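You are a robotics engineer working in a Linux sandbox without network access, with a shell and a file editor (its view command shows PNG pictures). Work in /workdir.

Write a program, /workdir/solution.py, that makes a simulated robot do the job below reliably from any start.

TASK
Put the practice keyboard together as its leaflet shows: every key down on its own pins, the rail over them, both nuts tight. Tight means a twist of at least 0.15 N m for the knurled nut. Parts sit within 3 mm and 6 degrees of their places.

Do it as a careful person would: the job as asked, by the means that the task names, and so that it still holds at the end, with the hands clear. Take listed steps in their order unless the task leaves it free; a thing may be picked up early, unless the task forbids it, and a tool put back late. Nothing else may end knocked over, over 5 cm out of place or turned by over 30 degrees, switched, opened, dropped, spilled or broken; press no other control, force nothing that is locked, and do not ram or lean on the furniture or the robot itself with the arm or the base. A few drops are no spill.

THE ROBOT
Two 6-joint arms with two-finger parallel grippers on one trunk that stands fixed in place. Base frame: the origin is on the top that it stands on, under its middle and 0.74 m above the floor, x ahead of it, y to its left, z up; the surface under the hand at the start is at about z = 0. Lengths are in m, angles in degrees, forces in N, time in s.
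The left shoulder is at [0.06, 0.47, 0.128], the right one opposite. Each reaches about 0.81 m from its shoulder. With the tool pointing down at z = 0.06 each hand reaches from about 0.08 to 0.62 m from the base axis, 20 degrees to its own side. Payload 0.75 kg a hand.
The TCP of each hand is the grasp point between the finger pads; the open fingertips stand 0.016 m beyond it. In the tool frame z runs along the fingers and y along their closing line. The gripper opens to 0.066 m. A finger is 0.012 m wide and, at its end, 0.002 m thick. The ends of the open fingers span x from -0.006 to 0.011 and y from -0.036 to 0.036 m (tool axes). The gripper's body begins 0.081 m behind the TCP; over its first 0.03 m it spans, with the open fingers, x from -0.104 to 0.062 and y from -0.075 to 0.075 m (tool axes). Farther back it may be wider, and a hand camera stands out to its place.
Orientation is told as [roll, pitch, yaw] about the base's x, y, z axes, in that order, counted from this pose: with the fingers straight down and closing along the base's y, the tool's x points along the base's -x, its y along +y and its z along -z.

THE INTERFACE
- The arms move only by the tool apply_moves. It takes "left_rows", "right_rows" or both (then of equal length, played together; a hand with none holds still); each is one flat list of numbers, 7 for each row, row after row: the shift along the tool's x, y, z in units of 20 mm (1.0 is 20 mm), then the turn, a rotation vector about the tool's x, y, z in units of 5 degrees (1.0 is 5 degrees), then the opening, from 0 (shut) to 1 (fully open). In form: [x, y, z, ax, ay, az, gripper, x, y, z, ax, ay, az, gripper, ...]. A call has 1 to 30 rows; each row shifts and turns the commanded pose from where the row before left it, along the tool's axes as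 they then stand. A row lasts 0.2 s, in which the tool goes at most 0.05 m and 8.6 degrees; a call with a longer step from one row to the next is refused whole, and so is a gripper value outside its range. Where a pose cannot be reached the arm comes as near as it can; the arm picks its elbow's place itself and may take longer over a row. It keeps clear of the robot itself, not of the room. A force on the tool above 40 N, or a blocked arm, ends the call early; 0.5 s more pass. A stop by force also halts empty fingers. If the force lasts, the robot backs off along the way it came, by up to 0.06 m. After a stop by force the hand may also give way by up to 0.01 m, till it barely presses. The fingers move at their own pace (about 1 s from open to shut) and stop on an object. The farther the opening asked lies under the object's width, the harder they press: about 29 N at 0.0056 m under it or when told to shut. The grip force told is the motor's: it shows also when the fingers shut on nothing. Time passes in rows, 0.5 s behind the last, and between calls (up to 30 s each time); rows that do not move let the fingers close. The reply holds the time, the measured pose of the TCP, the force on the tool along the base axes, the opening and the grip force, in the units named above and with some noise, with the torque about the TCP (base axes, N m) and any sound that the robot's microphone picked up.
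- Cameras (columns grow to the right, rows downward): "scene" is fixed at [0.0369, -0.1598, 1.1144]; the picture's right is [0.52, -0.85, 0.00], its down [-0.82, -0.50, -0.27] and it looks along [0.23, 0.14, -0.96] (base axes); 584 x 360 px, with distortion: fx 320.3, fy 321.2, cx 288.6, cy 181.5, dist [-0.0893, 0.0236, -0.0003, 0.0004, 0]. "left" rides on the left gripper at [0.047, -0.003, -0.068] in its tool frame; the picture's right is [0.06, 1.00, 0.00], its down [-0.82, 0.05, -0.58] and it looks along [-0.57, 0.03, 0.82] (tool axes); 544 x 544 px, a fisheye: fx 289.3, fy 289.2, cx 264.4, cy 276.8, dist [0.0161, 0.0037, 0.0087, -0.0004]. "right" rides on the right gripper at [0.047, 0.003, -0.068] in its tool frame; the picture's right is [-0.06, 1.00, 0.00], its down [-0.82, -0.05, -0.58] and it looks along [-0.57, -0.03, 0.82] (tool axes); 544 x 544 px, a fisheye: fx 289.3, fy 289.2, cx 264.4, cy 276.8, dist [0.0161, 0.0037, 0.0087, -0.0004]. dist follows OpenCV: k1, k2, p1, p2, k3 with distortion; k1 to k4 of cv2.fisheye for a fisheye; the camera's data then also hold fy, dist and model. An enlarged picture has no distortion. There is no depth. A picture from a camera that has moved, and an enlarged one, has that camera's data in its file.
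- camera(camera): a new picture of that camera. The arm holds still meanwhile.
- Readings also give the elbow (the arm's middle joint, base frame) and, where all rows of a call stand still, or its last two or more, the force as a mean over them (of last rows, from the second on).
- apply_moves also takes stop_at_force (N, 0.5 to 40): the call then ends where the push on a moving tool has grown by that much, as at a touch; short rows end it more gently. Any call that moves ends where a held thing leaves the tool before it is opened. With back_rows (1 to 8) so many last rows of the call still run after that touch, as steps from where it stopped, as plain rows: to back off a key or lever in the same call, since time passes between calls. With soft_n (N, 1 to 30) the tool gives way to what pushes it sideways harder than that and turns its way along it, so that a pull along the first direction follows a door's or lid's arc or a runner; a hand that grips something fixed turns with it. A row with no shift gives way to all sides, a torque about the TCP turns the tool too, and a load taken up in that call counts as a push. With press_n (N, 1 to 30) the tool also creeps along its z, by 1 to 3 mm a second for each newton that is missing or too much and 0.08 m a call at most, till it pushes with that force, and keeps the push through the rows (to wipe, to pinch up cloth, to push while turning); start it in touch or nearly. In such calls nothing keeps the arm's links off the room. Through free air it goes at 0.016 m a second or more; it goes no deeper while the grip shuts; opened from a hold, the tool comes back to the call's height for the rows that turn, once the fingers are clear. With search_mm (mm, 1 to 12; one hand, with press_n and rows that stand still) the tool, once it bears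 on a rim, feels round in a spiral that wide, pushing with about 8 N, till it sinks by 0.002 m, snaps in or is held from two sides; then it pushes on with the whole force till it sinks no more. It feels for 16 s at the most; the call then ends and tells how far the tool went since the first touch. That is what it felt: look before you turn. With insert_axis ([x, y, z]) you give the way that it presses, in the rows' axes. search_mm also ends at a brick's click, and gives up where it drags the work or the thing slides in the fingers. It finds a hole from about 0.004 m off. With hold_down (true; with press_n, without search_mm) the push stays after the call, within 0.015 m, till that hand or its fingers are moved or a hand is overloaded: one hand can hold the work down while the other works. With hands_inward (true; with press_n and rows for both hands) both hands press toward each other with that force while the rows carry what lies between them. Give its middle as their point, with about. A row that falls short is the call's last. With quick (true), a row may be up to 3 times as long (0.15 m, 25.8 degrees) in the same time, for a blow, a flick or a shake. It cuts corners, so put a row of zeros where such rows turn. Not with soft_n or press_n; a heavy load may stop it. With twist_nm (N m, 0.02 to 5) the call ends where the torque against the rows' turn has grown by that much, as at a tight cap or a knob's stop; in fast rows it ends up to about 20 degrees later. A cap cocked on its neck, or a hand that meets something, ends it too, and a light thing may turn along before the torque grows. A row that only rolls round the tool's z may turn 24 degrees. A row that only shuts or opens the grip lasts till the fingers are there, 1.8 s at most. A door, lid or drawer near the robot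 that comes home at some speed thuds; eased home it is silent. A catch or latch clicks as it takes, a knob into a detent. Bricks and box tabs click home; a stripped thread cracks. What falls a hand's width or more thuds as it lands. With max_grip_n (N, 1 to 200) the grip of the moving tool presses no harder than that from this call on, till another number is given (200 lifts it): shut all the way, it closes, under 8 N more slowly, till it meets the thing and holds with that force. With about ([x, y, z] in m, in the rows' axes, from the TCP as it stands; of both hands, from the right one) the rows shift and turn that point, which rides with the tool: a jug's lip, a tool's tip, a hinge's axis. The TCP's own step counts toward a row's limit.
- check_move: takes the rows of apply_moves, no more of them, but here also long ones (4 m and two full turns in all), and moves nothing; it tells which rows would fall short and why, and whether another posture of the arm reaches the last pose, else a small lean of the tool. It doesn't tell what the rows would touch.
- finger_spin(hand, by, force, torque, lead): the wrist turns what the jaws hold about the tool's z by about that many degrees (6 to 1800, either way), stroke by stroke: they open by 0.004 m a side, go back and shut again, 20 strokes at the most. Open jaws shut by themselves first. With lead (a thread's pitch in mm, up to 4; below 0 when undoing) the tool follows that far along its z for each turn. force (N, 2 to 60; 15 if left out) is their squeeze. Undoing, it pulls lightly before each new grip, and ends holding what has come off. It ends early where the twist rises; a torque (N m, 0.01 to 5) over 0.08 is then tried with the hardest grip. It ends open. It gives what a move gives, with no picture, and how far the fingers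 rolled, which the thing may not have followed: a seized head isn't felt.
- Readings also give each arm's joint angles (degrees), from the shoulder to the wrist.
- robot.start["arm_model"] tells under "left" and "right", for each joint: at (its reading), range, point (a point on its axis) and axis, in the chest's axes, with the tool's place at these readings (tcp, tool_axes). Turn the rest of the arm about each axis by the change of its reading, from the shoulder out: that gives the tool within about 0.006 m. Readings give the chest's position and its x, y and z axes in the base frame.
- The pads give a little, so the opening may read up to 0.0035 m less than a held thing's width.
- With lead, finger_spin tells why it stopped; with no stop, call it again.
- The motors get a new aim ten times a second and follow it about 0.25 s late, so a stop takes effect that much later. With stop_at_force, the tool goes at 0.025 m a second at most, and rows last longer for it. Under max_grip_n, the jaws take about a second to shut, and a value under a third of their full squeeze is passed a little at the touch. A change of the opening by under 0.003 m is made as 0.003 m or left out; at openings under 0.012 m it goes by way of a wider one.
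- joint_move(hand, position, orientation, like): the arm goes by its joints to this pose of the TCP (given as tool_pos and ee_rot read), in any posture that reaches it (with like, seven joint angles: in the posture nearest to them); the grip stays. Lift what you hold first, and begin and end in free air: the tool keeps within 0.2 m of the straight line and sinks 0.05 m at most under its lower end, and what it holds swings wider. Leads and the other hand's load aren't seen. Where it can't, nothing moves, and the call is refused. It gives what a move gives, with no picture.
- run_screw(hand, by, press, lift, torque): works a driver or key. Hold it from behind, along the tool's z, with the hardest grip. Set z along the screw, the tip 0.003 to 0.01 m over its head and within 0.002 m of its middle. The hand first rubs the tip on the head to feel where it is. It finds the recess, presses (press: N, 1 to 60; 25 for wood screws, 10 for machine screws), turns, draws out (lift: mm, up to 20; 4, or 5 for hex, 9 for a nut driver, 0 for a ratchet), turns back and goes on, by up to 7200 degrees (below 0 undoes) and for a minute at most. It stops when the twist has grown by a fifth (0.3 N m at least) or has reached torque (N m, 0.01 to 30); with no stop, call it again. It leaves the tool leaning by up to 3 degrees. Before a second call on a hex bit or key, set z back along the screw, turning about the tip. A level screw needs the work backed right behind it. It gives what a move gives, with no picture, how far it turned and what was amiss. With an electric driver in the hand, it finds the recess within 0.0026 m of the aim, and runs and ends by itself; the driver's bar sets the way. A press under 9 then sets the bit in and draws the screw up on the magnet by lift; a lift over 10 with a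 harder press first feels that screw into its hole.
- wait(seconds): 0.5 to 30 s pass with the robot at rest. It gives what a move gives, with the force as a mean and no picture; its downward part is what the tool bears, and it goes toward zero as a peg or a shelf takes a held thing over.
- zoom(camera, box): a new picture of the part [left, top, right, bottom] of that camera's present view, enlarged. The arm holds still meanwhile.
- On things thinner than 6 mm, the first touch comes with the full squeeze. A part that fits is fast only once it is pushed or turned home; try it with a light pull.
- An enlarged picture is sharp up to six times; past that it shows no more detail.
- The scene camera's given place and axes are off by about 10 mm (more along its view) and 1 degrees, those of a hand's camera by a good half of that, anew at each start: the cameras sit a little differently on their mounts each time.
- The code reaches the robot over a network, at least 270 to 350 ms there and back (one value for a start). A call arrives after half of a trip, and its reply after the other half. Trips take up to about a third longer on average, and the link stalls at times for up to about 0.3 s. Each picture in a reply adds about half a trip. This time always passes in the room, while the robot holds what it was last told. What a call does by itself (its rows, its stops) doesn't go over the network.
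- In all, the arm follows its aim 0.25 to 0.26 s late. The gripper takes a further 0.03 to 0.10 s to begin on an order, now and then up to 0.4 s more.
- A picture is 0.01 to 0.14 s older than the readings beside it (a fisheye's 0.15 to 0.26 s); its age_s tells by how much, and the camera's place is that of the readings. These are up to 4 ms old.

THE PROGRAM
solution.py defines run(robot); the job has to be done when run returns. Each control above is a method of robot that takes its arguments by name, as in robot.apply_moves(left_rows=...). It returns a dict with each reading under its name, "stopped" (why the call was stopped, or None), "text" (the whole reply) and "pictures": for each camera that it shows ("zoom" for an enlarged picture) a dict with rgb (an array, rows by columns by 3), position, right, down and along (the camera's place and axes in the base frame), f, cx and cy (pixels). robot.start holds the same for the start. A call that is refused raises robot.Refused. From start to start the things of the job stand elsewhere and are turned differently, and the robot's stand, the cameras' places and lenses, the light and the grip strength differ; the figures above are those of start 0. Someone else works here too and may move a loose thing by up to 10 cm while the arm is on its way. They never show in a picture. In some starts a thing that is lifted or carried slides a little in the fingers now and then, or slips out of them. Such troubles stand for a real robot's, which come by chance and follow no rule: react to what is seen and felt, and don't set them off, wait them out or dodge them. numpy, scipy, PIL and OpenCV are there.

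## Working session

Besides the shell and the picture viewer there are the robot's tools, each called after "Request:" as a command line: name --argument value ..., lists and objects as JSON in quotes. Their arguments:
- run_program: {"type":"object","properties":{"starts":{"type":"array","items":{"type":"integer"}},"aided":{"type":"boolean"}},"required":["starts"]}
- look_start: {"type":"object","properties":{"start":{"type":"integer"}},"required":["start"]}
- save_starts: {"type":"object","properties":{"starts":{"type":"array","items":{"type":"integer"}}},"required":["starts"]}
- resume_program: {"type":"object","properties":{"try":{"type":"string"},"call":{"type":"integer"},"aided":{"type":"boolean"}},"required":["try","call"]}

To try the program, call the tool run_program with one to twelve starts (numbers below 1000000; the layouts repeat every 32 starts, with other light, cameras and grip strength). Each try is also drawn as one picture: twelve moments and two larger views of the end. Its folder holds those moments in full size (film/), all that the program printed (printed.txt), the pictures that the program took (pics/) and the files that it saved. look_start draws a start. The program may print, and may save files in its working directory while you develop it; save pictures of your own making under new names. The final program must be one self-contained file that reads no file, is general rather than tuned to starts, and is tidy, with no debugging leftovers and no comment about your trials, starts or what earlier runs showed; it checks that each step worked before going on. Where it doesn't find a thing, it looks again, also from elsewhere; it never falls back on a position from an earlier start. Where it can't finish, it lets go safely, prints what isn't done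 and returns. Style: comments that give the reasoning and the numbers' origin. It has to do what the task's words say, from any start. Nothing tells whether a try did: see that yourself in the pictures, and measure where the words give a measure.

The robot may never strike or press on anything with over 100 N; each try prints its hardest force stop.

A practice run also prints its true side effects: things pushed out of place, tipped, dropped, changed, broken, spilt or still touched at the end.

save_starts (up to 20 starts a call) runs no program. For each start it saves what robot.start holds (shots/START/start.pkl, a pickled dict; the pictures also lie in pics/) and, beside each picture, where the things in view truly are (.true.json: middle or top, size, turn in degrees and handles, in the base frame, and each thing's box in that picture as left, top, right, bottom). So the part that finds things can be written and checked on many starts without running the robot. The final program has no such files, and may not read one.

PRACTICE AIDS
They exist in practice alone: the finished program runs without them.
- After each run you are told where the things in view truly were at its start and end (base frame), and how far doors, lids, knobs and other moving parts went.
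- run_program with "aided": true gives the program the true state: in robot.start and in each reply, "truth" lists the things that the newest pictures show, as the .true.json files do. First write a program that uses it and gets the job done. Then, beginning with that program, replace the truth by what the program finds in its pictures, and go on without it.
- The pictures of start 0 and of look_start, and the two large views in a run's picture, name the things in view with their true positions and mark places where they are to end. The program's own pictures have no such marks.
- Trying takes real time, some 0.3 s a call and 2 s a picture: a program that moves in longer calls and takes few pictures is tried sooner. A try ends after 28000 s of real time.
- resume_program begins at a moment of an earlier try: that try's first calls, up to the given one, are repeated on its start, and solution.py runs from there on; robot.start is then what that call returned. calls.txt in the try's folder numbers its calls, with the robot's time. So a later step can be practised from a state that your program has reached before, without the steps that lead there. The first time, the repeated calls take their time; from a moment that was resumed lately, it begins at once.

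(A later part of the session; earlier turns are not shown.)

```bash
cd /workdir; wc -l src/*; cat src/1_geometry* src/2_vision*
```

```text
  108 src/1_geometry.py
  277 src/2_vision.py
  149 src/3_arm.py
  121 src/4_map.py
   29 src/5_cal.py
   89 src/6_room.py
  192 src/7_plan.py
  609 src/8_job.py
 1574 total
"""Puts the practice keyboard together: 13 keys, the rail, two nuts.

Lengths are in mm and angles in degrees throughout; a pose is a 4x4 matrix.
"""
from functools import lru_cache
from itertools import product

import cv2
import numpy as np
from scipy.optimize import least_squares
from scipy.spatial import ConvexHull
from scipy.spatial.transform import Rotation

RAD = np.pi / 180


# ---------------------------------------------------------------- poses

def shift(x=0., y=0., z=0.):
    T = np.eye(4)
    T[:3, 3] = x, y, z
    return T


def turn(axis, deg):
    i, j = {'x': (1, 2), 'y': (2, 0), 'z': (0, 1)}[axis]
    T = np.eye(4)
    T[i, i] = T[j, j] = np.cos(deg * RAD)
    T[j, i] = np.sin(deg * RAD)
    T[i, j] = -T[j, i]
    return T


def inv(T):
    U = np.eye(4)
    U[:3, :3] = T[:3, :3].T
    U[:3, 3] = -T[:3, :3].T @ T[:3, 3]
    return U


def nudge(v):
    """The pose with shift v[:3] and rotation vector v[3:]."""
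    T = shift(*v[:3])
    T[:3, :3] = cv2.Rodrigues(np.asarray(v[3:], float) * RAD)[0]
    return T


def gap(A, B):
    """Shift and rotation vector that lead from pose A to pose B, in A's axes."""
    T = inv(A) @ B
    return np.r_[T[:3, 3], Rotation.from_matrix(T[:3, :3]).as_rotvec() / RAD]


def moved(T, points):
    return np.asarray(points, float) @ T[:3, :3].T + T[:3, 3]


def yaw_of(T):
    return np.arctan2(T[1, 0], T[0, 0]) / RAD


def roll_of(T):
    """Which way up a part lies: 0 is upright, 90 and 270 are its sides."""
    return round(np.arctan2(-T[2, 0], T[2, 2]) / RAD / 90) % 4 * 90


def flat(x, y, yaw, z=0.):
    return shift(x, y, z) @ turn('z', yaw)


def levelled(T):
    return flat(*T[:2, 3], yaw_of(T))


def tool_pose(place, yaw=0., pitch=0., roll=0.):
    """Tool pose as the robot tells it: all angles zero is fingers straight down."""
    return flat(*place[:2], yaw, place[2]) @ turn('y', pitch) @ turn('x', roll) @ turn('y', 180)


# ---------------------------------------------------------------- kinematics
# Link sizes and joint ranges are those of robot.start["arm_model"]. The joints are
# waist, shoulder, elbow, forearm roll, wrist pitch and wrist roll.

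SIGN = {'left': 1, 'right': -1}
SHOULDER = {side: np.array([60, 470 * s, 128.1]) for side, s in SIGN.items()}
ELBOW_AHEAD, UPPER_ARM, FOREARM, HAND = 59.55, 300., 300., 199.7


def forward(side, q):
    return (shift(*SHOULDER[side]) @ turn('z', q[0]) @ turn('y', q[1]) @ shift(ELBOW_AHEAD, 0, UPPER_ARM)
            @ turn('y', q[2] - 90) @ shift(FOREARM) @ turn('x', q[3]) @ turn('y', q[4]) @ shift(HAND)
            @ turn('x', q[5]) @ turn('y', 90))


def inverse(side, T):
    """Joint angles with elbow up and wrist bent down. Beyond its length the arm comes out straight."""
    wrist = T[:3, 3] - HAND * T[:3, 2] - SHOULDER[side]
    upper = np.hypot(ELBOW_AHEAD, UPPER_ARM)
    far = np.clip(np.linalg.norm(wrist), 10, upper + FOREARM - 1e-6)
    lean = np.arctan2(ELBOW_AHEAD, UPPER_ARM) / RAD
    waist = np.arctan2(wrist[1], wrist[0]) / RAD
    shoulder = (np.arctan2(np.hypot(*wrist[:2]), wrist[2])
                - np.arccos((upper**2 + far**2 - FOREARM**2) / (2 * upper * far))) / RAD - lean
    elbow = 180 - np.arccos((upper**2 + FOREARM**2 - far**2) / (2 * upper * FOREARM)) / RAD + lean
    M = inv(turn('z', waist) @ turn('y', shoulder + elbow - 90)) @ T @ turn('y', -90)
    return np.array([waist, shoulder, elbow, np.arctan2(M[1, 0], -M[2, 0]) / RAD,
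                     np.arccos(np.clip(M[0, 0], -1, 1)) / RAD, np.arctan2(M[0, 1], M[0, 2]) / RAD])


# ---------------------------------------------------------------- models of the parts
# Sizes are measured on the kit. Colours are its usual RGB; only their ratios are used.

COLOUR = dict(table=(205, 135, 78), plate=(175, 110, 70), felt=(85, 135, 80), cloth=(170, 58, 62),
              wood=(245, 220, 150), ivory=(255, 255, 245), ebony=(58, 50, 47), lead=(150, 140, 135),
              steel=(215, 210, 205), hole=(60, 35, 20), slate=(75, 75, 77), black=(25, 25, 25), unknown=(np.nan,) * 3,
              red=(245, 85, 75), orange=(255, 165, 75), yellow=(255, 235, 90), green=(115, 205, 85),
              teal=(70, 200, 180), blue=(85, 135, 220), purple=(185, 100, 200), pink=(255, 190, 210))
SHADE = 0.65        # light comes from above, so sides are this much darker
COLOUR['mirror'] = np.divide(COLOUR['table'], SHADE)    # bright metal: its sides show the table
NOTES = ['red', 'orange', 'yellow', 'green', 'teal', 'blue', 'purple', 'pink']
KEYS = NOTES + ['sharp']


def box(colour, x, y, z):
    return colour, (x, y, z), False


def disc(colour, x, y, radius, z):
    return colour, ((x - radius, x + radius), (y - radius, y + radius), z), True


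def about(middle, width):
    return middle - width / 2, middle + width / 2


class Shape:
    """Boxes and upright discs, with points and directions sampled along their edges."""

    def __init__(self, parts, step=2.5):
        self.parts = parts
        self.colour = np.array([COLOUR[part[0]] for part in parts], float)
        self.box = np.array([part[1] for part in parts], float)
        self.round = np.array([part[2] for part in parts])
        self.bounds = np.array([self.box[..., 0].min(0), self.box[..., 1].max(0)])
        points, tangents = [], []
        for span, is_round in zip(self.box, self.round):
            size = span[:, 1] - span[:, 0]
            levels = span[2][int(size[2] < 2):]     # a thin layer has one outline only
            if is_round:
                a = np.linspace(0, 2 * np.pi, int(5 * size[0] / step) + 4, endpoint=False)
                rim = span[:2].mean(1) + size[0] / 2 * np.c_[np.cos(a), np.sin(a)]
                points += [np.c_[rim, z + 0 * a] for z in levels]
                tangents += [np.c_[-np.sin(a), np.cos(a), 0 * a]] * len(levels)
                continue
            for axis in np.flatnonzero(size >= 3):
                along = np.linspace(*span[axis], max(2, int(size[axis] / step)) + 2)[1:-1]
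                lines = [span[0], span[1], levels]
                lines[axis] = along
                points.append(np.stack(np.meshgrid(*lines), -1).reshape(-1, 3))
                tangents.append(np.tile(np.eye(3)[axis], (len(points[-1]), 1)))
        self.points, self.tangents = np.vstack(points), np.vstack(tangents)

    def parts_at(self, T):
        """The boxes and discs after a shift and any number of quarter turns."""
        return [(colour, np.sort(moved(T, np.transpose(span)), axis=0).T, is_round)
                for colour, span, is_round in self.parts]

    def distance(self, points):
        """How far each point is from the shape."""
        beyond = np.maximum(self.box[..., 0] - points[..., None, :], points[..., None, :] - self.box[..., 1])
        return np.linalg.norm(np.maximum(beyond, 0), axis=-1).min(-1)

    def lie(self, roll):
        """Its pose at rest on the table when rolled about its length: on the facet of its hull under its middle."""
        corners = [(x, y, z) for xs, ys, zs in self.box for x in xs for y in ys for z in zs]
        facets = ConvexHull(moved(turn('y', roll), corners)).equations
        facets = facets[facets[:, 2] < -0.5]
        *normal, offset = facets[np.argmin(facets @ turn('y', roll) @ np.r_[self.bounds.mean(0), 1] / facets[:, 2])]
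        return shift(z=-offset) @ nudge(np.r_[0, 0, 0, np.cross(normal, [0, 0, -1]) / RAD]) @ turn('y', roll)

    def cast(self, T, eye, rays):
        """Depth and colour where rays first meet the shape at pose T."""
        origin, rays = moved(inv(T), eye), rays @ T[:3, :3]
        with np.errstate(all='ignore'):
            t = (self.box - origin[:, None]).astype(np.float32) / rays[:, None, :, None].astype(np.float32)
            near, far = np.minimum(t[..., 0], t[..., 1]), np.maximum(t[..., 0], t[..., 1])
            enter, leave = near.max(2), far.min(2)
            spans = self.box[self.round]
            centre, radius = spans[:, :2].mean(2) - origin[:2], (spans[:, 0, 1] - spans[:, 0, 0]) / 2
            square = (rays[:, :2]**2).sum(1)[:, None]
            middle = rays[:, :2] @ centre.T / square
            half = np.sqrt(middle**2 - ((centre**2).sum(1) - radius**2) / square)
            enter[:, self.round] = np.maximum(enter[:, self.round], middle - half)
            leave[:, self.round] = np.minimum(leave[:, self.round], middle + half)
            enter = np.where((enter < leave) & (enter > 0), enter, np.inf)
        first = np.arange(len(rays)), enter.argmin(1)
        shade = np.where(enter[first] > near[first][:, abs(T[2, :3]).argmax()], SHADE, 1)
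        return enter[first], self.colour[first[1]] * shade[:, None]


# The bed's frame: origin under its middle, x to the player's right, y from the front to the back.
PLATE, STUD_X, STUD_Y, POST_TOP, STUD_TOP = 12., 108., 31.3, 49., 75.
PIN_Y, PIN_TOP, KEY_SEAT = 9.3, 46.3, 24.
HEAD_X = dict(zip(NOTES, -82.25 + 23.5 * np.arange(8)))
PIN_X = dict(zip(NOTES, (-86.95, -58.75, -30.55, -16.79, 10.07, 36.93, 63.79, 82.25)))
SHARP_X = (-72.85, -44.65, -3.36, 23.5, 50.36)
TAIL_WIDTH = dict(zip(NOTES, (13, 13, 13, 12.3, 12.3, 12.3, 12.3, 22.4)))

TABLE = Shape([box('table', (-2000, 2000), (-2000, 2000), (-20, 0))], step=1000)
BED = Shape([box('plate', (-120, 120), (-119, 119), (0, PLATE)),
             box('ivory', (-94, 94), (-117, -104), (PLATE, PLATE + 0.1)),
             box('felt', (-95, 95), (-95, -32.8), (PLATE, PLATE + 1)),
             box('cloth', (-95, 95), about(PIN_Y, 7.8), (PLATE, 23)),
             box('felt', (-95, 95), (84.5, 107), (PLATE, 22.6))]
            + [box('plate', about(x, 20.5), about(STUD_Y, 25), (PLATE, POST_TOP)) for x in (-STUD_X, STUD_X)]
            + [disc('steel', x, STUD_Y, 3, (POST_TOP, STUD_TOP)) for x in (-STUD_X, STUD_X)]
            + [box(note, about(HEAD_X[note], 20), (-115.8, -105.1), (PLATE, PLATE + 0.2)) for note in NOTES])


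def white_key(note, dot):
    """A key's frame lies like the bed's, with its origin at the lower end of the balance hole."""
    x = HEAD_X[note] - PIN_X[note]
    head, tail = about(x, 22.4 + GLARE), about(0, TAIL_WIDTH[note] + GLARE)
    return Shape([box('wood', tail, (-62.4, 99.5), (0, 17.9)), box('wood', head, (-111.5, -62.4), (0, 17.9)),
                  box('ivory', tail, (-62.4, -8.2), (16.5, 18)), box('ivory', head, (-111.5, -62.4), (16.5, 18)),
                  disc(dot, x, -94.6, 7.9, (18, 18.1)), disc('lead', 0, 84.5, 4.3, (18, 18.1)), HOLE])


GLARE = 0.3     # pale things look this much wider than they are, and dark ones narrower
HOLE = box('hole', (-2.2, 2.2), (-3.5, 2.2), (18, 18.1))
ANY_WHITE = white_key('orange', 'ivory')     # the D's head is in the middle of where the others' are
SHAPES = {note: white_key(note, note) for note in NOTES}
SHAPES['sharp'] = Shape([box('wood', about(0, 11.5 + GLARE), (-60, 100), (0, 18)),
                         box('ebony', about(0, 9.6), (-60, -8.1), (18, 28)), disc('lead', 0, 85, 3.8, (18, 18.1)), HOLE])
SHAPES['rail'] = Shape([box('slate', about(0, 22 - GLARE), about(0, 240 - GLARE), (0, 12))]
                       + [disc('black', 0, y, 3.85, (12, 12.1)) for y in (-STUD_X, STUD_X)])
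SHAPES['nut'] = Shape([disc('mirror', 0, 0, 8, (0, 4)), disc('mirror', 0, 0, 12.4, (4, 13.9)),
                       disc('steel', 0, 0, 12.5, (13.9, 14)), disc('hole', 0, 0, 3, (14, 14.1))], step=1.5)


def fingers(opening):
    """The fingers in the tool's frame, as steps that widen, and draw apart, toward the gripper's body."""
    steps = [((-6, 7), (0, 4), (6, 16)), ((-8, 10), (0, 9), (-6, 6)), ((-10, 13), (1, 14), (-18, -6)),
             ((-12, 17), (2.5, 20), (-32, -18)), ((-14, 20), (4, 24), (-46, -32)), ((-16, 16), (6, 60), (-80, -46)),
             ((16, 28), (11, 60), (-80, -46))]
    return Shape([box('unknown', x, sorted(s * (opening / 2 + np.array(y))), z) for x, y, z in steps for s in (-1, 1)]
                 + [box('unknown', (-104, 30), (-75, 75), (-111, -75))], step=20)


# ---------------------------------------------------------------- pictures

class View:
    """A fisheye or enlarged picture with the camera's pose, and the fingers that stand in its way."""

    def __init__(self, picture, arm, q):
        self.rgb = np.asarray(picture['rgb'], np.float32)
        self.size = np.array(self.rgb.shape[1::-1])
        self.focal = np.array([picture['f'], picture.get('fy', picture['f'])])
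        self.centre = np.array([picture['cx'], picture['cy']])
        self.fisheye = picture['dist'] if picture.get('model') == 'fisheye' else None
        self.arm, self.q, self.fingers = arm, q, fingers(arm.width)
        self.renewed()

    def renewed(self):
        """The view with its place reckoned from the arm's errors as they are known now."""
        self.pose, self.tool = self.arm.true_camera(self.q, self.arm.errors), self.arm.true_tool(self.q, self.arm.errors)
        return self

    def bend(self, angle):
        return angle * np.polyval(np.r_[self.fisheye[::-1], 1], angle**2)

    def project(self, points):
        X = moved(inv(self.pose), points)
        if self.fisheye is None:
            return self.centre + self.focal * X[..., :2] / np.maximum(X[..., 2:], 1e-3)
        r = np.linalg.norm(X[..., :2], axis=-1, keepdims=True) + 1e-9
        return self.centre + self.focal * X[..., :2] / r * self.bend(np.minimum(np.arctan2(r, X[..., 2:]), 1.6))

    def rays(self, pixels):
        m = (pixels - self.centre) / self.focal
        r = np.linalg.norm(m, axis=1, keepdims=True) + 1e-9
        angles = np.linspace(0, 1.6, 400)
        angle = np.arctan(r) if self.fisheye is None else np.interp(r, self.bend(angles), angles)
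        return np.c_[m / r * np.sin(angle), np.cos(angle)] @ self.pose[:3, :3].T

    def inside(self, pixels, margin=4):
        ok = ((pixels >= margin) & (pixels <= self.size - 1 - margin)).all(-1)
        # The fisheye's corners are black beyond a circle of 300 pixels.
        return ok if self.fisheye is None else ok & (np.linalg.norm(pixels - self.centre, axis=-1) < 300 - margin)

    def at(self, pixels):
        pixels = pixels.astype(np.float32)
        return cv2.remap(self.rgb, pixels[..., 0], pixels[..., 1], cv2.INTER_LINEAR, borderMode=cv2.BORDER_REPLICATE)

    def expect(self, scene, pixels):
        """Depth and colour that a list of (shape, pose) would give at these pixels."""
        rays = self.rays(pixels)
        depth, colour = np.full(len(rays), np.inf), np.full((len(rays), 3), np.nan)
        for shape, T in scene + [(self.fingers, self.tool)]:
            with np.errstate(all='ignore'):     # only rays that meet the shape's bounding box are worth casting
                t = (shape.bounds - moved(inv(T), self.pose[:3, 3]))[:, None] / (rays @ T[:3, :3])
            near = np.flatnonzero(np.maximum(np.minimum(*t).max(1), 0) < np.minimum(np.maximum(*t).min(1), depth))
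            if len(near):
                d, c = shape.cast(T, self.pose[:3, 3], rays[near])
                nearer = d < depth[near]
                depth[near[nearer]], colour[near[nearer]] = d[nearer], c[nearer]
        return depth, colour


def contrast(a, b):
    """Relative colour step from b to a. Brightness counts for a third only, as shadows change it."""
    step = 2 * (a - b) / (a + b + 20)
    return step - 0.65 * step.mean(-1, keepdims=True)


def find_edges(view, shape, T, others, reach):
    """For each visible edge point, the four best colour steps within reach across the edge."""
    points = moved(T, shape.points)
    pixels = view.project(points)
    distance = np.linalg.norm(points - view.pose[:3, 3], axis=1)
    scene = [(shape, T)] + others + [(TABLE, np.eye(4))]
    index = np.flatnonzero(view.inside(pixels))
    index = index[view.expect(scene, pixels[index])[0] > distance[index] - 0.8]
    points, pixels, scale = points[index], pixels[index], view.focal[0] / distance[index]
    tangent = view.project(points + shape.tangents[index] @ T[:3, :3].T) - pixels
    length = np.linalg.norm(tangent, axis=1)
    tangent /= length[:, None] + 1e-9
    normal = tangent[:, ::-1] * [1, -1]
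    wanted = contrast(view.expect(scene, pixels + 1.5 * normal)[1], view.expect(scene, pixels - 1.5 * normal)[1])
    strength = np.linalg.norm(wanted, axis=1)
    usable = (strength > 0.15) & (length > 0.3 * scale)
    if usable.sum() < 8:
        return None
    index, pixels, tangent, normal, wanted, strength, scale = (
        a[usable] for a in (index, pixels, tangent, normal, wanted, strength, scale))

    span = int(np.clip(reach * np.median(scale), 3, 60))
    across = np.arange(-span - 3, span + 3.01, 0.5)
    line = pixels[:, None] + across[:, None] * normal[:, None]
    profile = sum(view.at(line + k * tangent[:, None]) for k in (-1.5, -0.5, 0.5, 1.5)) / 4
    seen = contrast(profile[:, 11:-1], profile[:, 1:-11])
    alike = (seen * wanted[:, None]).sum(2) / strength[:, None]
    cosine = alike / (np.linalg.norm(seen, axis=2) + 0.02)
    score = np.clip(1.5 * alike / strength[:, None], 0, 1) * np.clip((cosine - 0.5) / 0.35, 0, 1)
    # The edge lies where the slope peaks; a parabola through three samples places it between them.
    slope = np.linalg.norm(profile[:, 7:-3] - profile[:, 3:-7], axis=2)
    a, b, c = slope[:, :-2], slope[:, 1:-1], slope[:, 2:]
    score *= (b >= a) & (b > c) & view.inside(line[:, 6:-6], 2)
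    offset = across[6:-6] + 0.25 * np.clip((a - c) / np.minimum(a - 2 * b + c, -1e-6), -1, 1)
    best = np.argsort(-score * np.exp(-0.3 * (offset / span)**2), axis=1)[:, :4]
    return (shape.points[index], pixels, normal, scale,
            np.take_along_axis(offset, best, 1), np.take_along_axis(score, best, 1))


def fit(views, shape, guess, spread, others=(), reaches=(8, 3, 1.2)):
    """Lays a shape's edges on those in some pictures, starting from a guess.

    spread holds the guess's standard deviations: across, along and up, then the turns about these.
    Returns the pose, the share of the edges that were found, and the pose's information matrix.
    """
    spread = np.array(spread, float)[[2, 1, 0, 5, 4, 3] if roll_of(guess) % 180 else slice(6)]
    T, prior = guess, np.diag(1 / spread**2)
    for reach in reaches:
        edges = [(view, found) for view in views if (found := find_edges(view, shape, T, list(others), reach))]
        if not edges:
            return guess, 0., prior
        pixels, normal, scale, offset, score = (np.concatenate(a) for a in zip(*(found[1:] for _, found in edges)))

        def across(U):
            seen = np.concatenate([view.project(moved(U, found[0])) for view, found in edges])
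            return ((seen - pixels) * normal).sum(1)

        for blur in np.geomspace(reach / 2, reach / 5, 6):
            now = across(T)
            J = np.stack([(across(T @ nudge(d)) - now) / 0.02 for d in 0.02 * np.eye(6)], 1)
            sigma = np.hypot(blur * scale, 0.6)
            miss = offset - now[:, None]
            vote = score * np.exp(-0.5 * (miss / sigma[:, None])**2)
            support = vote.sum(1)
            # Neighbouring points share their errors, so six of them count as one.
            weight = support / (support + 0.15) / sigma**2 / 6
            information = prior + J.T @ (J * weight[:, None])
            pull = J.T @ (weight * (vote * miss).sum(1) / (support + 1e-9)) - prior @ gap(guess, T)
            T = T @ nudge(np.linalg.solve(information, pull))
    return T, np.mean(support > 0.3), information
```

```bash
cd /workdir; cat src/3_arm* src/4_map* src/5_cal*
```

```text
# ---------------------------------------------------------------- one arm

# The cameras' places on the grippers as the robot gives them.
MOUNT = {'left': nudge([47, -2.74, -68.1, -28.09, -26.46, 83.63]),
         'right': nudge([47, 2.74, -68.1, -26.88, -28.54, 90.21])}
WIDE = 66.
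SIDEWAYS = np.array([True, False, False, True, False, True])    # joints that rest while the tool goes straight down
STICK = np.array([0.08, 0.1, 0.1, 0.2, 0.1, 0.25])              # a joint doesn't follow smaller changes
CLOSE = np.array([0.07, 0.3, 0.45, 0.15, 0.4, 0.22])            # sideways, each of these is worth half a millimetre
EASE = (0.5, 0.2, 0.05, 0.)
LAG_LIMITS = [-0.8, -2.5, -1.2, -1.2, -1.4, -1.], [0.8, 1.2, 2., 1.2, 1., 1.]


class Trouble(Exception):
    """A step didn't work, so things have to be looked at anew."""


class Arm:
    """Moves one arm and takes its pictures, with the errors of its joints and camera taken out."""

    def __init__(self, robot, side):
        self.robot, self.side = robot, side
        self.errors = np.zeros(15)      # six joint offsets, the camera's mount, the arm's base
        self.opening = WIDE
        # How far each joint trails its command when it moves down (first row) or up.
        self.lag = np.array([[-0.1, -1.0, -0.1, -0.2, -0.4, -0.25], [0.1, 0.2, 0.5, 0.2, 0.1, 0.25]])
        self.note(robot.start)
        self.command, self.adrift = self.q, False
        # The place given with a picture differs from the readings by a fixed shift.
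        self.picture_shift = (1000 * np.array(robot.start['pictures'][side]['position'])
                              - (forward(side, self.q) @ MOUNT[side])[:3, 3])

    def note(self, reply):
        self.reply = reply
        roll, pitch, yaw = reply[self.side + '_ee_rot']
        self.q = inverse(self.side, tool_pose(1000 * np.array(reply[self.side + '_tool_pos']), yaw, pitch, roll))
        self.width = 1000 * reply[self.side + '_opening']

    def true_tool(self, q, errors):
        return shift(*errors[12:]) @ forward(self.side, q + errors[:6])

    def true_camera(self, q, errors):
        return self.true_tool(q, errors) @ MOUNT[self.side] @ nudge(errors[6:12])

    @property
    def tool(self):
        return self.true_tool(self.q, self.errors)

    def joints_for(self, T):
        return inverse(self.side, shift(*-self.errors[12:]) @ T) - self.errors[:6]

    def rows(self, start, end):
        """(row, joint angles after it) for the way between two commands, halved until each step is allowed."""
        step = gap(forward(self.side, start), forward(self.side, end)).round(7)
        # A row may go 50 mm and 8.6 degrees, or roll by 24, and is given in units of 20 mm and 5 degrees.
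        most = 22 if abs(step[:5]).max() < 1e-6 else 8
        if np.linalg.norm(step[:3]) < 45 and np.linalg.norm(step[3:]) < most:
            return [([*(step[:3] / 20).tolist(), *(step[3:] / 5).tolist(), self.opening / WIDE], end)]
        return self.rows(start, (start + end) / 2) + self.rows((start + end) / 2, end)

    def play(self, commands, **options):
        """Runs through a list of commanded joint angles."""
        steps = [step for start, end in zip([self.command, *commands], commands) for step in self.rows(start, end)]
        for first in range(0, len(steps), 30):
            rows, ends = zip(*steps[first:first + 30])
            self.note(self.robot.apply_moves(**{self.side + '_rows': sum(rows, [])}, **options))
            self.command = ends[-1]
            # Soft joints trail by 3 degrees at most. Beyond that, the robot has kept the arm from going there.
            if self.reply['stopped'] or abs(self.q - self.command).max() > 6:
                self.command, self.adrift = self.q, True
                raise Trouble(self.reply['stopped'] or 'the arm did not follow')

    def follow(self, path, free=True, **options):
        """Goes through a list of joint angles, each joint's command leading by its lag."""
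        commands, rest, lead = [], self.q, self.command - self.q
        way, run = np.zeros(6), np.zeros(6)
        for q in path:
            step = q - rest
            moving = (abs(step) > STICK) | (step * way > 0)
            run = np.where(moving, step + run * (step * way > 0), run)
            way, rest = np.sign(run), np.where(moving, q, rest)
            lead = np.where(moving, self.lag[(way > 0).astype(int), np.arange(6)], lead)
            commands.append(rest + lead)
        self.play(commands, **options)
        # What a joint is still short of after a real move, it gets as more lead the next time it goes that way.
        real = (abs(run) > 0.4) & free
        self.lag[(way > 0).astype(int)[real], real] += 0.4 * np.clip(rest - self.q, -1, 1)[real]
        self.lag = np.clip(self.lag, *LAG_LIMITS)

    def trace(self, poses, **options):
        """Moves as from the first pose through the others, but from where it stands, so that idle joints rest."""
        goals = np.array([self.joints_for(T) for T in poses])
        self.follow(self.q + goals - goals[0], False, **options)

    def line(self, q, T, pace=30.):
        """Joint angles along a straight way from q to T. The tool turns as the joints do, so within their range."""
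        start, goal = self.true_tool(q, self.errors), self.joints_for(T)
        count = int(max(np.linalg.norm(T[:3, 3] - start[:3, 3]) / pace, abs(goal - q).max() / 5)) + 1
        path = []
        for share in np.arange(1, count + 1) / count:
            U = self.true_tool(q + share * (goal - q), self.errors)
            U[:3, 3] = start[:3, 3] + share * (T[:3, 3] - start[:3, 3])
            between = self.joints_for(U)
            path.append(between if between[2] > 25 else q + share * (goal - q))
        return path

    def go(self, T, pace=30., first=(), free=True):
        """A straight move, after the joint angles in first. It ends gently, so the joints stop where they should."""
        path = [self.q, *first]
        *path, goal = path + self.line(path[-1], T, pace)
        self.follow(path[1:] + [goal + s * (path[-1] - goal) for s in EASE], free)

    def settle(self, T, slack=1., tries=6):
        """Comes down to T afresh until all joints are close to it; small corrections would only stick and slip."""
        goal = self.joints_for(T)
        back = self.joints_for(shift(z=8) @ T) - goal + SIDEWAYS * 0.7
        for _ in range(tries):
            off = abs(self.q - goal) > slack * CLOSE
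            if not off.any():
                break
            self.follow([np.where(off | ~SIDEWAYS, goal + s * back, self.q) for s in (1, 1, *EASE)])

    def anchor(self):
        """Makes the commanded pose known again after the robot has changed it by itself."""
        T = forward(self.side, self.q)
        angles = Rotation.from_matrix((T @ turn('y', 180))[:3, :3]).as_euler('xyz', degrees=True)
        self.command, self.adrift = self.q, False
        self.note(self.robot.joint_move(hand=self.side, position=(T[:3, 3] / 1000).tolist(),
                                        orientation=angles.tolist(), like=list(self.reply[self.side + '_joint angles'])))

    def grip(self, opening):
        self.opening = opening
        self.play([self.command])

    def lift(self, height, pace=15.):
        self.go(shift(z=height) @ self.tool, pace)
        if self.adrift:
            self.anchor()

    def view(self, picture):
        """The joints creep after a move, so their angles are taken from the picture's own place."""
        given = shift(*(1000 * np.array(picture['position']) - self.picture_shift))
        given[:3, :3] = Rotation.from_matrix(np.c_[picture['right'], picture['down'], picture['along']]).as_matrix()
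        return View(picture, self, inverse(self.side, given @ inv(MOUNT[self.side])))

    def look(self):
        return self.view(self.robot.camera(camera=self.side)['pictures'][self.side])


# ---------------------------------------------------------------- finding things from above

CELL = 2.
GRID = np.stack(np.meshgrid(np.arange(-100, 760, CELL), np.arange(-800, 800, CELL), indexing='ij'), -1)


def table_colour(view):
    """The brown that fills most of a picture. Colours are taken relative to it, which cancels the light."""
    r, g, b = (pixels := view.rgb[::4, ::4].reshape(-1, 3)).T
    brown = pixels[(g > 0.52 * r) & (g < 0.82 * r) & (b < 0.8 * g) & (r > 70)]
    return np.percentile(brown, 60, axis=0) if len(brown) > 200 else np.array(COLOUR['table'], float)


def from_above(view, height):
    """The picture laid on a level plane, and how steeply it sees each cell (0: not at all)."""
    points = np.dstack([GRID, np.full(GRID.shape[:2], height)])
    pixels = view.project(points)
    coarse = np.stack(np.meshgrid(*[np.arange(2., n, 4) for n in view.size]), -1)
    hidden = np.isfinite(view.expect([], coarse.reshape(-1, 2))[0]).reshape(coarse.shape[:2])
    hidden = cv2.dilate(hidden.astype(np.uint8), np.ones((5, 5)))
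    hidden = cv2.remap(hidden, *(pixels / 4).astype(np.float32).transpose(2, 0, 1), cv2.INTER_NEAREST)
    rays = view.pose[:3, 3] - points
    steep = rays[..., 2] / np.linalg.norm(rays, axis=2)
    return view.at(pixels) / table_colour(view), steep * (view.inside(pixels) & (hidden == 0) & (steep > 0.4))


def mosaic(views, height):
    """Each cell from the view that sees it most steeply; unseen cells pass for bare table."""
    image, best = np.ones(GRID.shape[:2] + (3,), np.float32), np.zeros(GRID.shape[:2])
    for view in views:
        colours, steep = from_above(view, height)
        better = steep > best
        image[better], best[better] = colours[better], steep[better]
    return image


def tint(relative):
    """Two colour ratios, which shadows leave alone, and a little of the brightness. Bare table gives zeros."""
    red, green, blue = np.moveaxis(np.log(relative + 0.02), -1, 0)
    # Limited to ivory's values, or a few cells of bright colour would outweigh a whole key.
    return np.dstack([2 * (green - red), blue - red, 0.4 * green]).clip(-1, 1).astype(np.float32)


def template(shape, lie):
    """A lying shape's tint from above with a rim of table, and where the first cell is in the shape's place."""
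    low, high = np.sort(moved(lie, shape.bounds), axis=0)[:, :2]
    rim = 10
    x, y = (np.arange(a - rim, b + rim + 1, CELL) for a, b in zip(low, high))
    eye = np.array([0.01, 0.01, 5000])
    rays = np.stack(np.meshgrid(x, y, 0, indexing='ij'), -1).reshape(-1, 3) - eye
    depth, colour = shape.cast(lie, eye, rays / eye[2])
    colour = np.where(np.isfinite(depth)[:, None], colour / COLOUR['table'], 1)
    return cv2.blur(tint(colour.reshape(len(x), len(y), 3)), (2, 2)), np.array([x[0], y[0]]) - CELL / 2


def matches(image, shape, lie=np.eye(4), count=1, step=4):
    """Where a shape that lies like this best matches a mosaic: (correlation, pose), the best first."""
    pattern, corner = template(shape, lie)
    seen = np.argwhere((image != 1).any(2))
    outline = cv2.convexHull(seen.astype(np.int32))[:, 0] * CELL + GRID[0, 0]
    # A little noise keeps the faint grain of the table from matching anything.
    image = tint(image) + np.random.default_rng(0).normal(0, 0.06, image.shape).astype(np.float32)
    found = []
    for yaw in range(0, 360, step):
        R = turn('z', yaw)[:2, :2]
        low, high = (outline @ R).min(0) - 30, (outline @ R).max(0) + 30
        size = np.maximum((high - low) / CELL, pattern.shape[:2]).astype(int)
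        warp = np.c_[R[::-1, ::-1], ((R @ low - GRID[0, 0]) / CELL)[::-1]]
        turned = cv2.warpAffine(image, warp, tuple(size[::-1]), flags=cv2.INTER_LINEAR | cv2.WARP_INVERSE_MAP,
                                borderMode=cv2.BORDER_REPLICATE)
        score = cv2.matchTemplate(turned, pattern, cv2.TM_CCOEFF_NORMED)
        peaks = np.argwhere((score == cv2.dilate(score, np.ones((9, 9)))) & (score > 0.35))
        found += [(score[tuple(cell)], flat(*R @ (low + CELL * cell - corner), yaw) @ lie) for cell in peaks]
    best, middle = [], shape.bounds.mean(0)
    for score, T in sorted(found, key=lambda match: -match[0]):
        if len(best) < count and all(shape.distance(moved(inv(U) @ T, middle)) > 6 for _, U in best):
            best.append((score, T))
    return best


def end_for_end(shape, T):
    middle = moved(T, shape.bounds.mean(0))
    return shift(*middle) @ turn('z', 180) @ shift(*-middle) @ T


def erase(image, scene):
    """Paints known things out of a mosaic, so that they can't be taken for others."""
    for shape, T in scene:
        (x0, y0, z0), (x1, y1, z1) = shape.bounds + [[-4], [4]]
        corners = moved(T, [(x, y, z) for x in (x0, x1) for y in (y0, y1) for z in (z0, z1)])
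        cells = np.rint((corners[:, :2] - GRID[0, 0]) / CELL).astype(np.int32)
        cv2.fillConvexPoly(image, cv2.convexHull(cells[:, ::-1].copy()), (1.001,) * 3)


def best_views(views, shape, T, count):
    """The views that show the most of a shape, and from the closest."""
    def worth(view):
        points = moved(T, shape.points[::10])
        pixels = view.project(points)
        seen = view.inside(pixels) & np.isinf(view.expect([], pixels)[0])
        return np.sum(seen / np.linalg.norm(points - view.pose[:3, 3], axis=1)**2)

    return sorted(views, key=worth, reverse=True)[:count]


def dot_likeness(view, note, T):
    """Cosine between a note's colour and that of a key's dot, both as steps from the white beside it.

    A dot that doesn't show tells nothing, and gets a middling value.
    """
    angles = np.arange(16) * np.pi / 8
    ring = np.c_[np.cos(angles), np.sin(angles), 0 * angles]
    # The letter takes up the dot's inner 5 mm.
    rings = [view.project(moved(T, r * ring + (HEAD_X[note] - PIN_X[note], y, 18))) for r, y in ((6.3, -94.6), (5, -74))]
    if roll_of(T) or not all((view.inside(pixels) & np.isinf(view.expect([], pixels)[0])).all() for pixels in rings):
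        return 0.7
    dot, white = (np.median(view.at(pixels[None])[0], 0) for pixels in rings)
    seen, wanted = contrast(dot, white), contrast(np.array(COLOUR[note]), np.array(COLOUR['ivory']))
    return seen @ wanted / (np.linalg.norm(seen) + 0.02) / np.linalg.norm(wanted)


# ---------------------------------------------------------------- calibration

# Standard deviations of Arm.errors, after the sizes that the robot's description gives for them.
ERROR_SPREAD = np.array([2, 0.5, 0.5, 3, 3, 3, 6, 6, 6, 0.7, 0.7, 0.7, 1, 1, 1])


def calibrate(sightings, bed):
    """Sets the arms' errors so that all sightings agree on one level bed, and returns its pose.

    A sighting is a view, the bed's pose in that camera's frame, and that pose's information matrix.
    """
    arms = list(dict.fromkeys(view.arm for view, _, _ in sightings))
    floor = np.diag(np.square([0.3, 0.3, 0.3, 0.15, 0.15, 0.15]))    # what the joint model leaves over
    weights = [np.linalg.cholesky(np.linalg.inv(np.linalg.inv(H) + floor)).T for _, _, H in sightings]

    def misfit(x):
        errors = dict(zip(arms, x[3:].reshape(-1, 15)))
        rows = [W @ gap(view.arm.true_camera(view.q, errors[view.arm]) @ seen, flat(*x[:3]))
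                for (view, seen, _), W in zip(sightings, weights)]
        # A sighting that is far off counts less and less, as it is likely a wrong fit.
        rows = [row / (1 + row @ row / 25)**0.25 for row in rows]
        return np.concatenate(rows + [e / ERROR_SPREAD for e in errors.values()])

    x = least_squares(misfit, np.concatenate([bed[:2, 3], [yaw_of(bed)]] + [arm.errors for arm in arms])).x
    for arm, errors in zip(arms, x[3:].reshape(-1, 15)):
        arm.errors = errors
    return flat(*x[:3])
```

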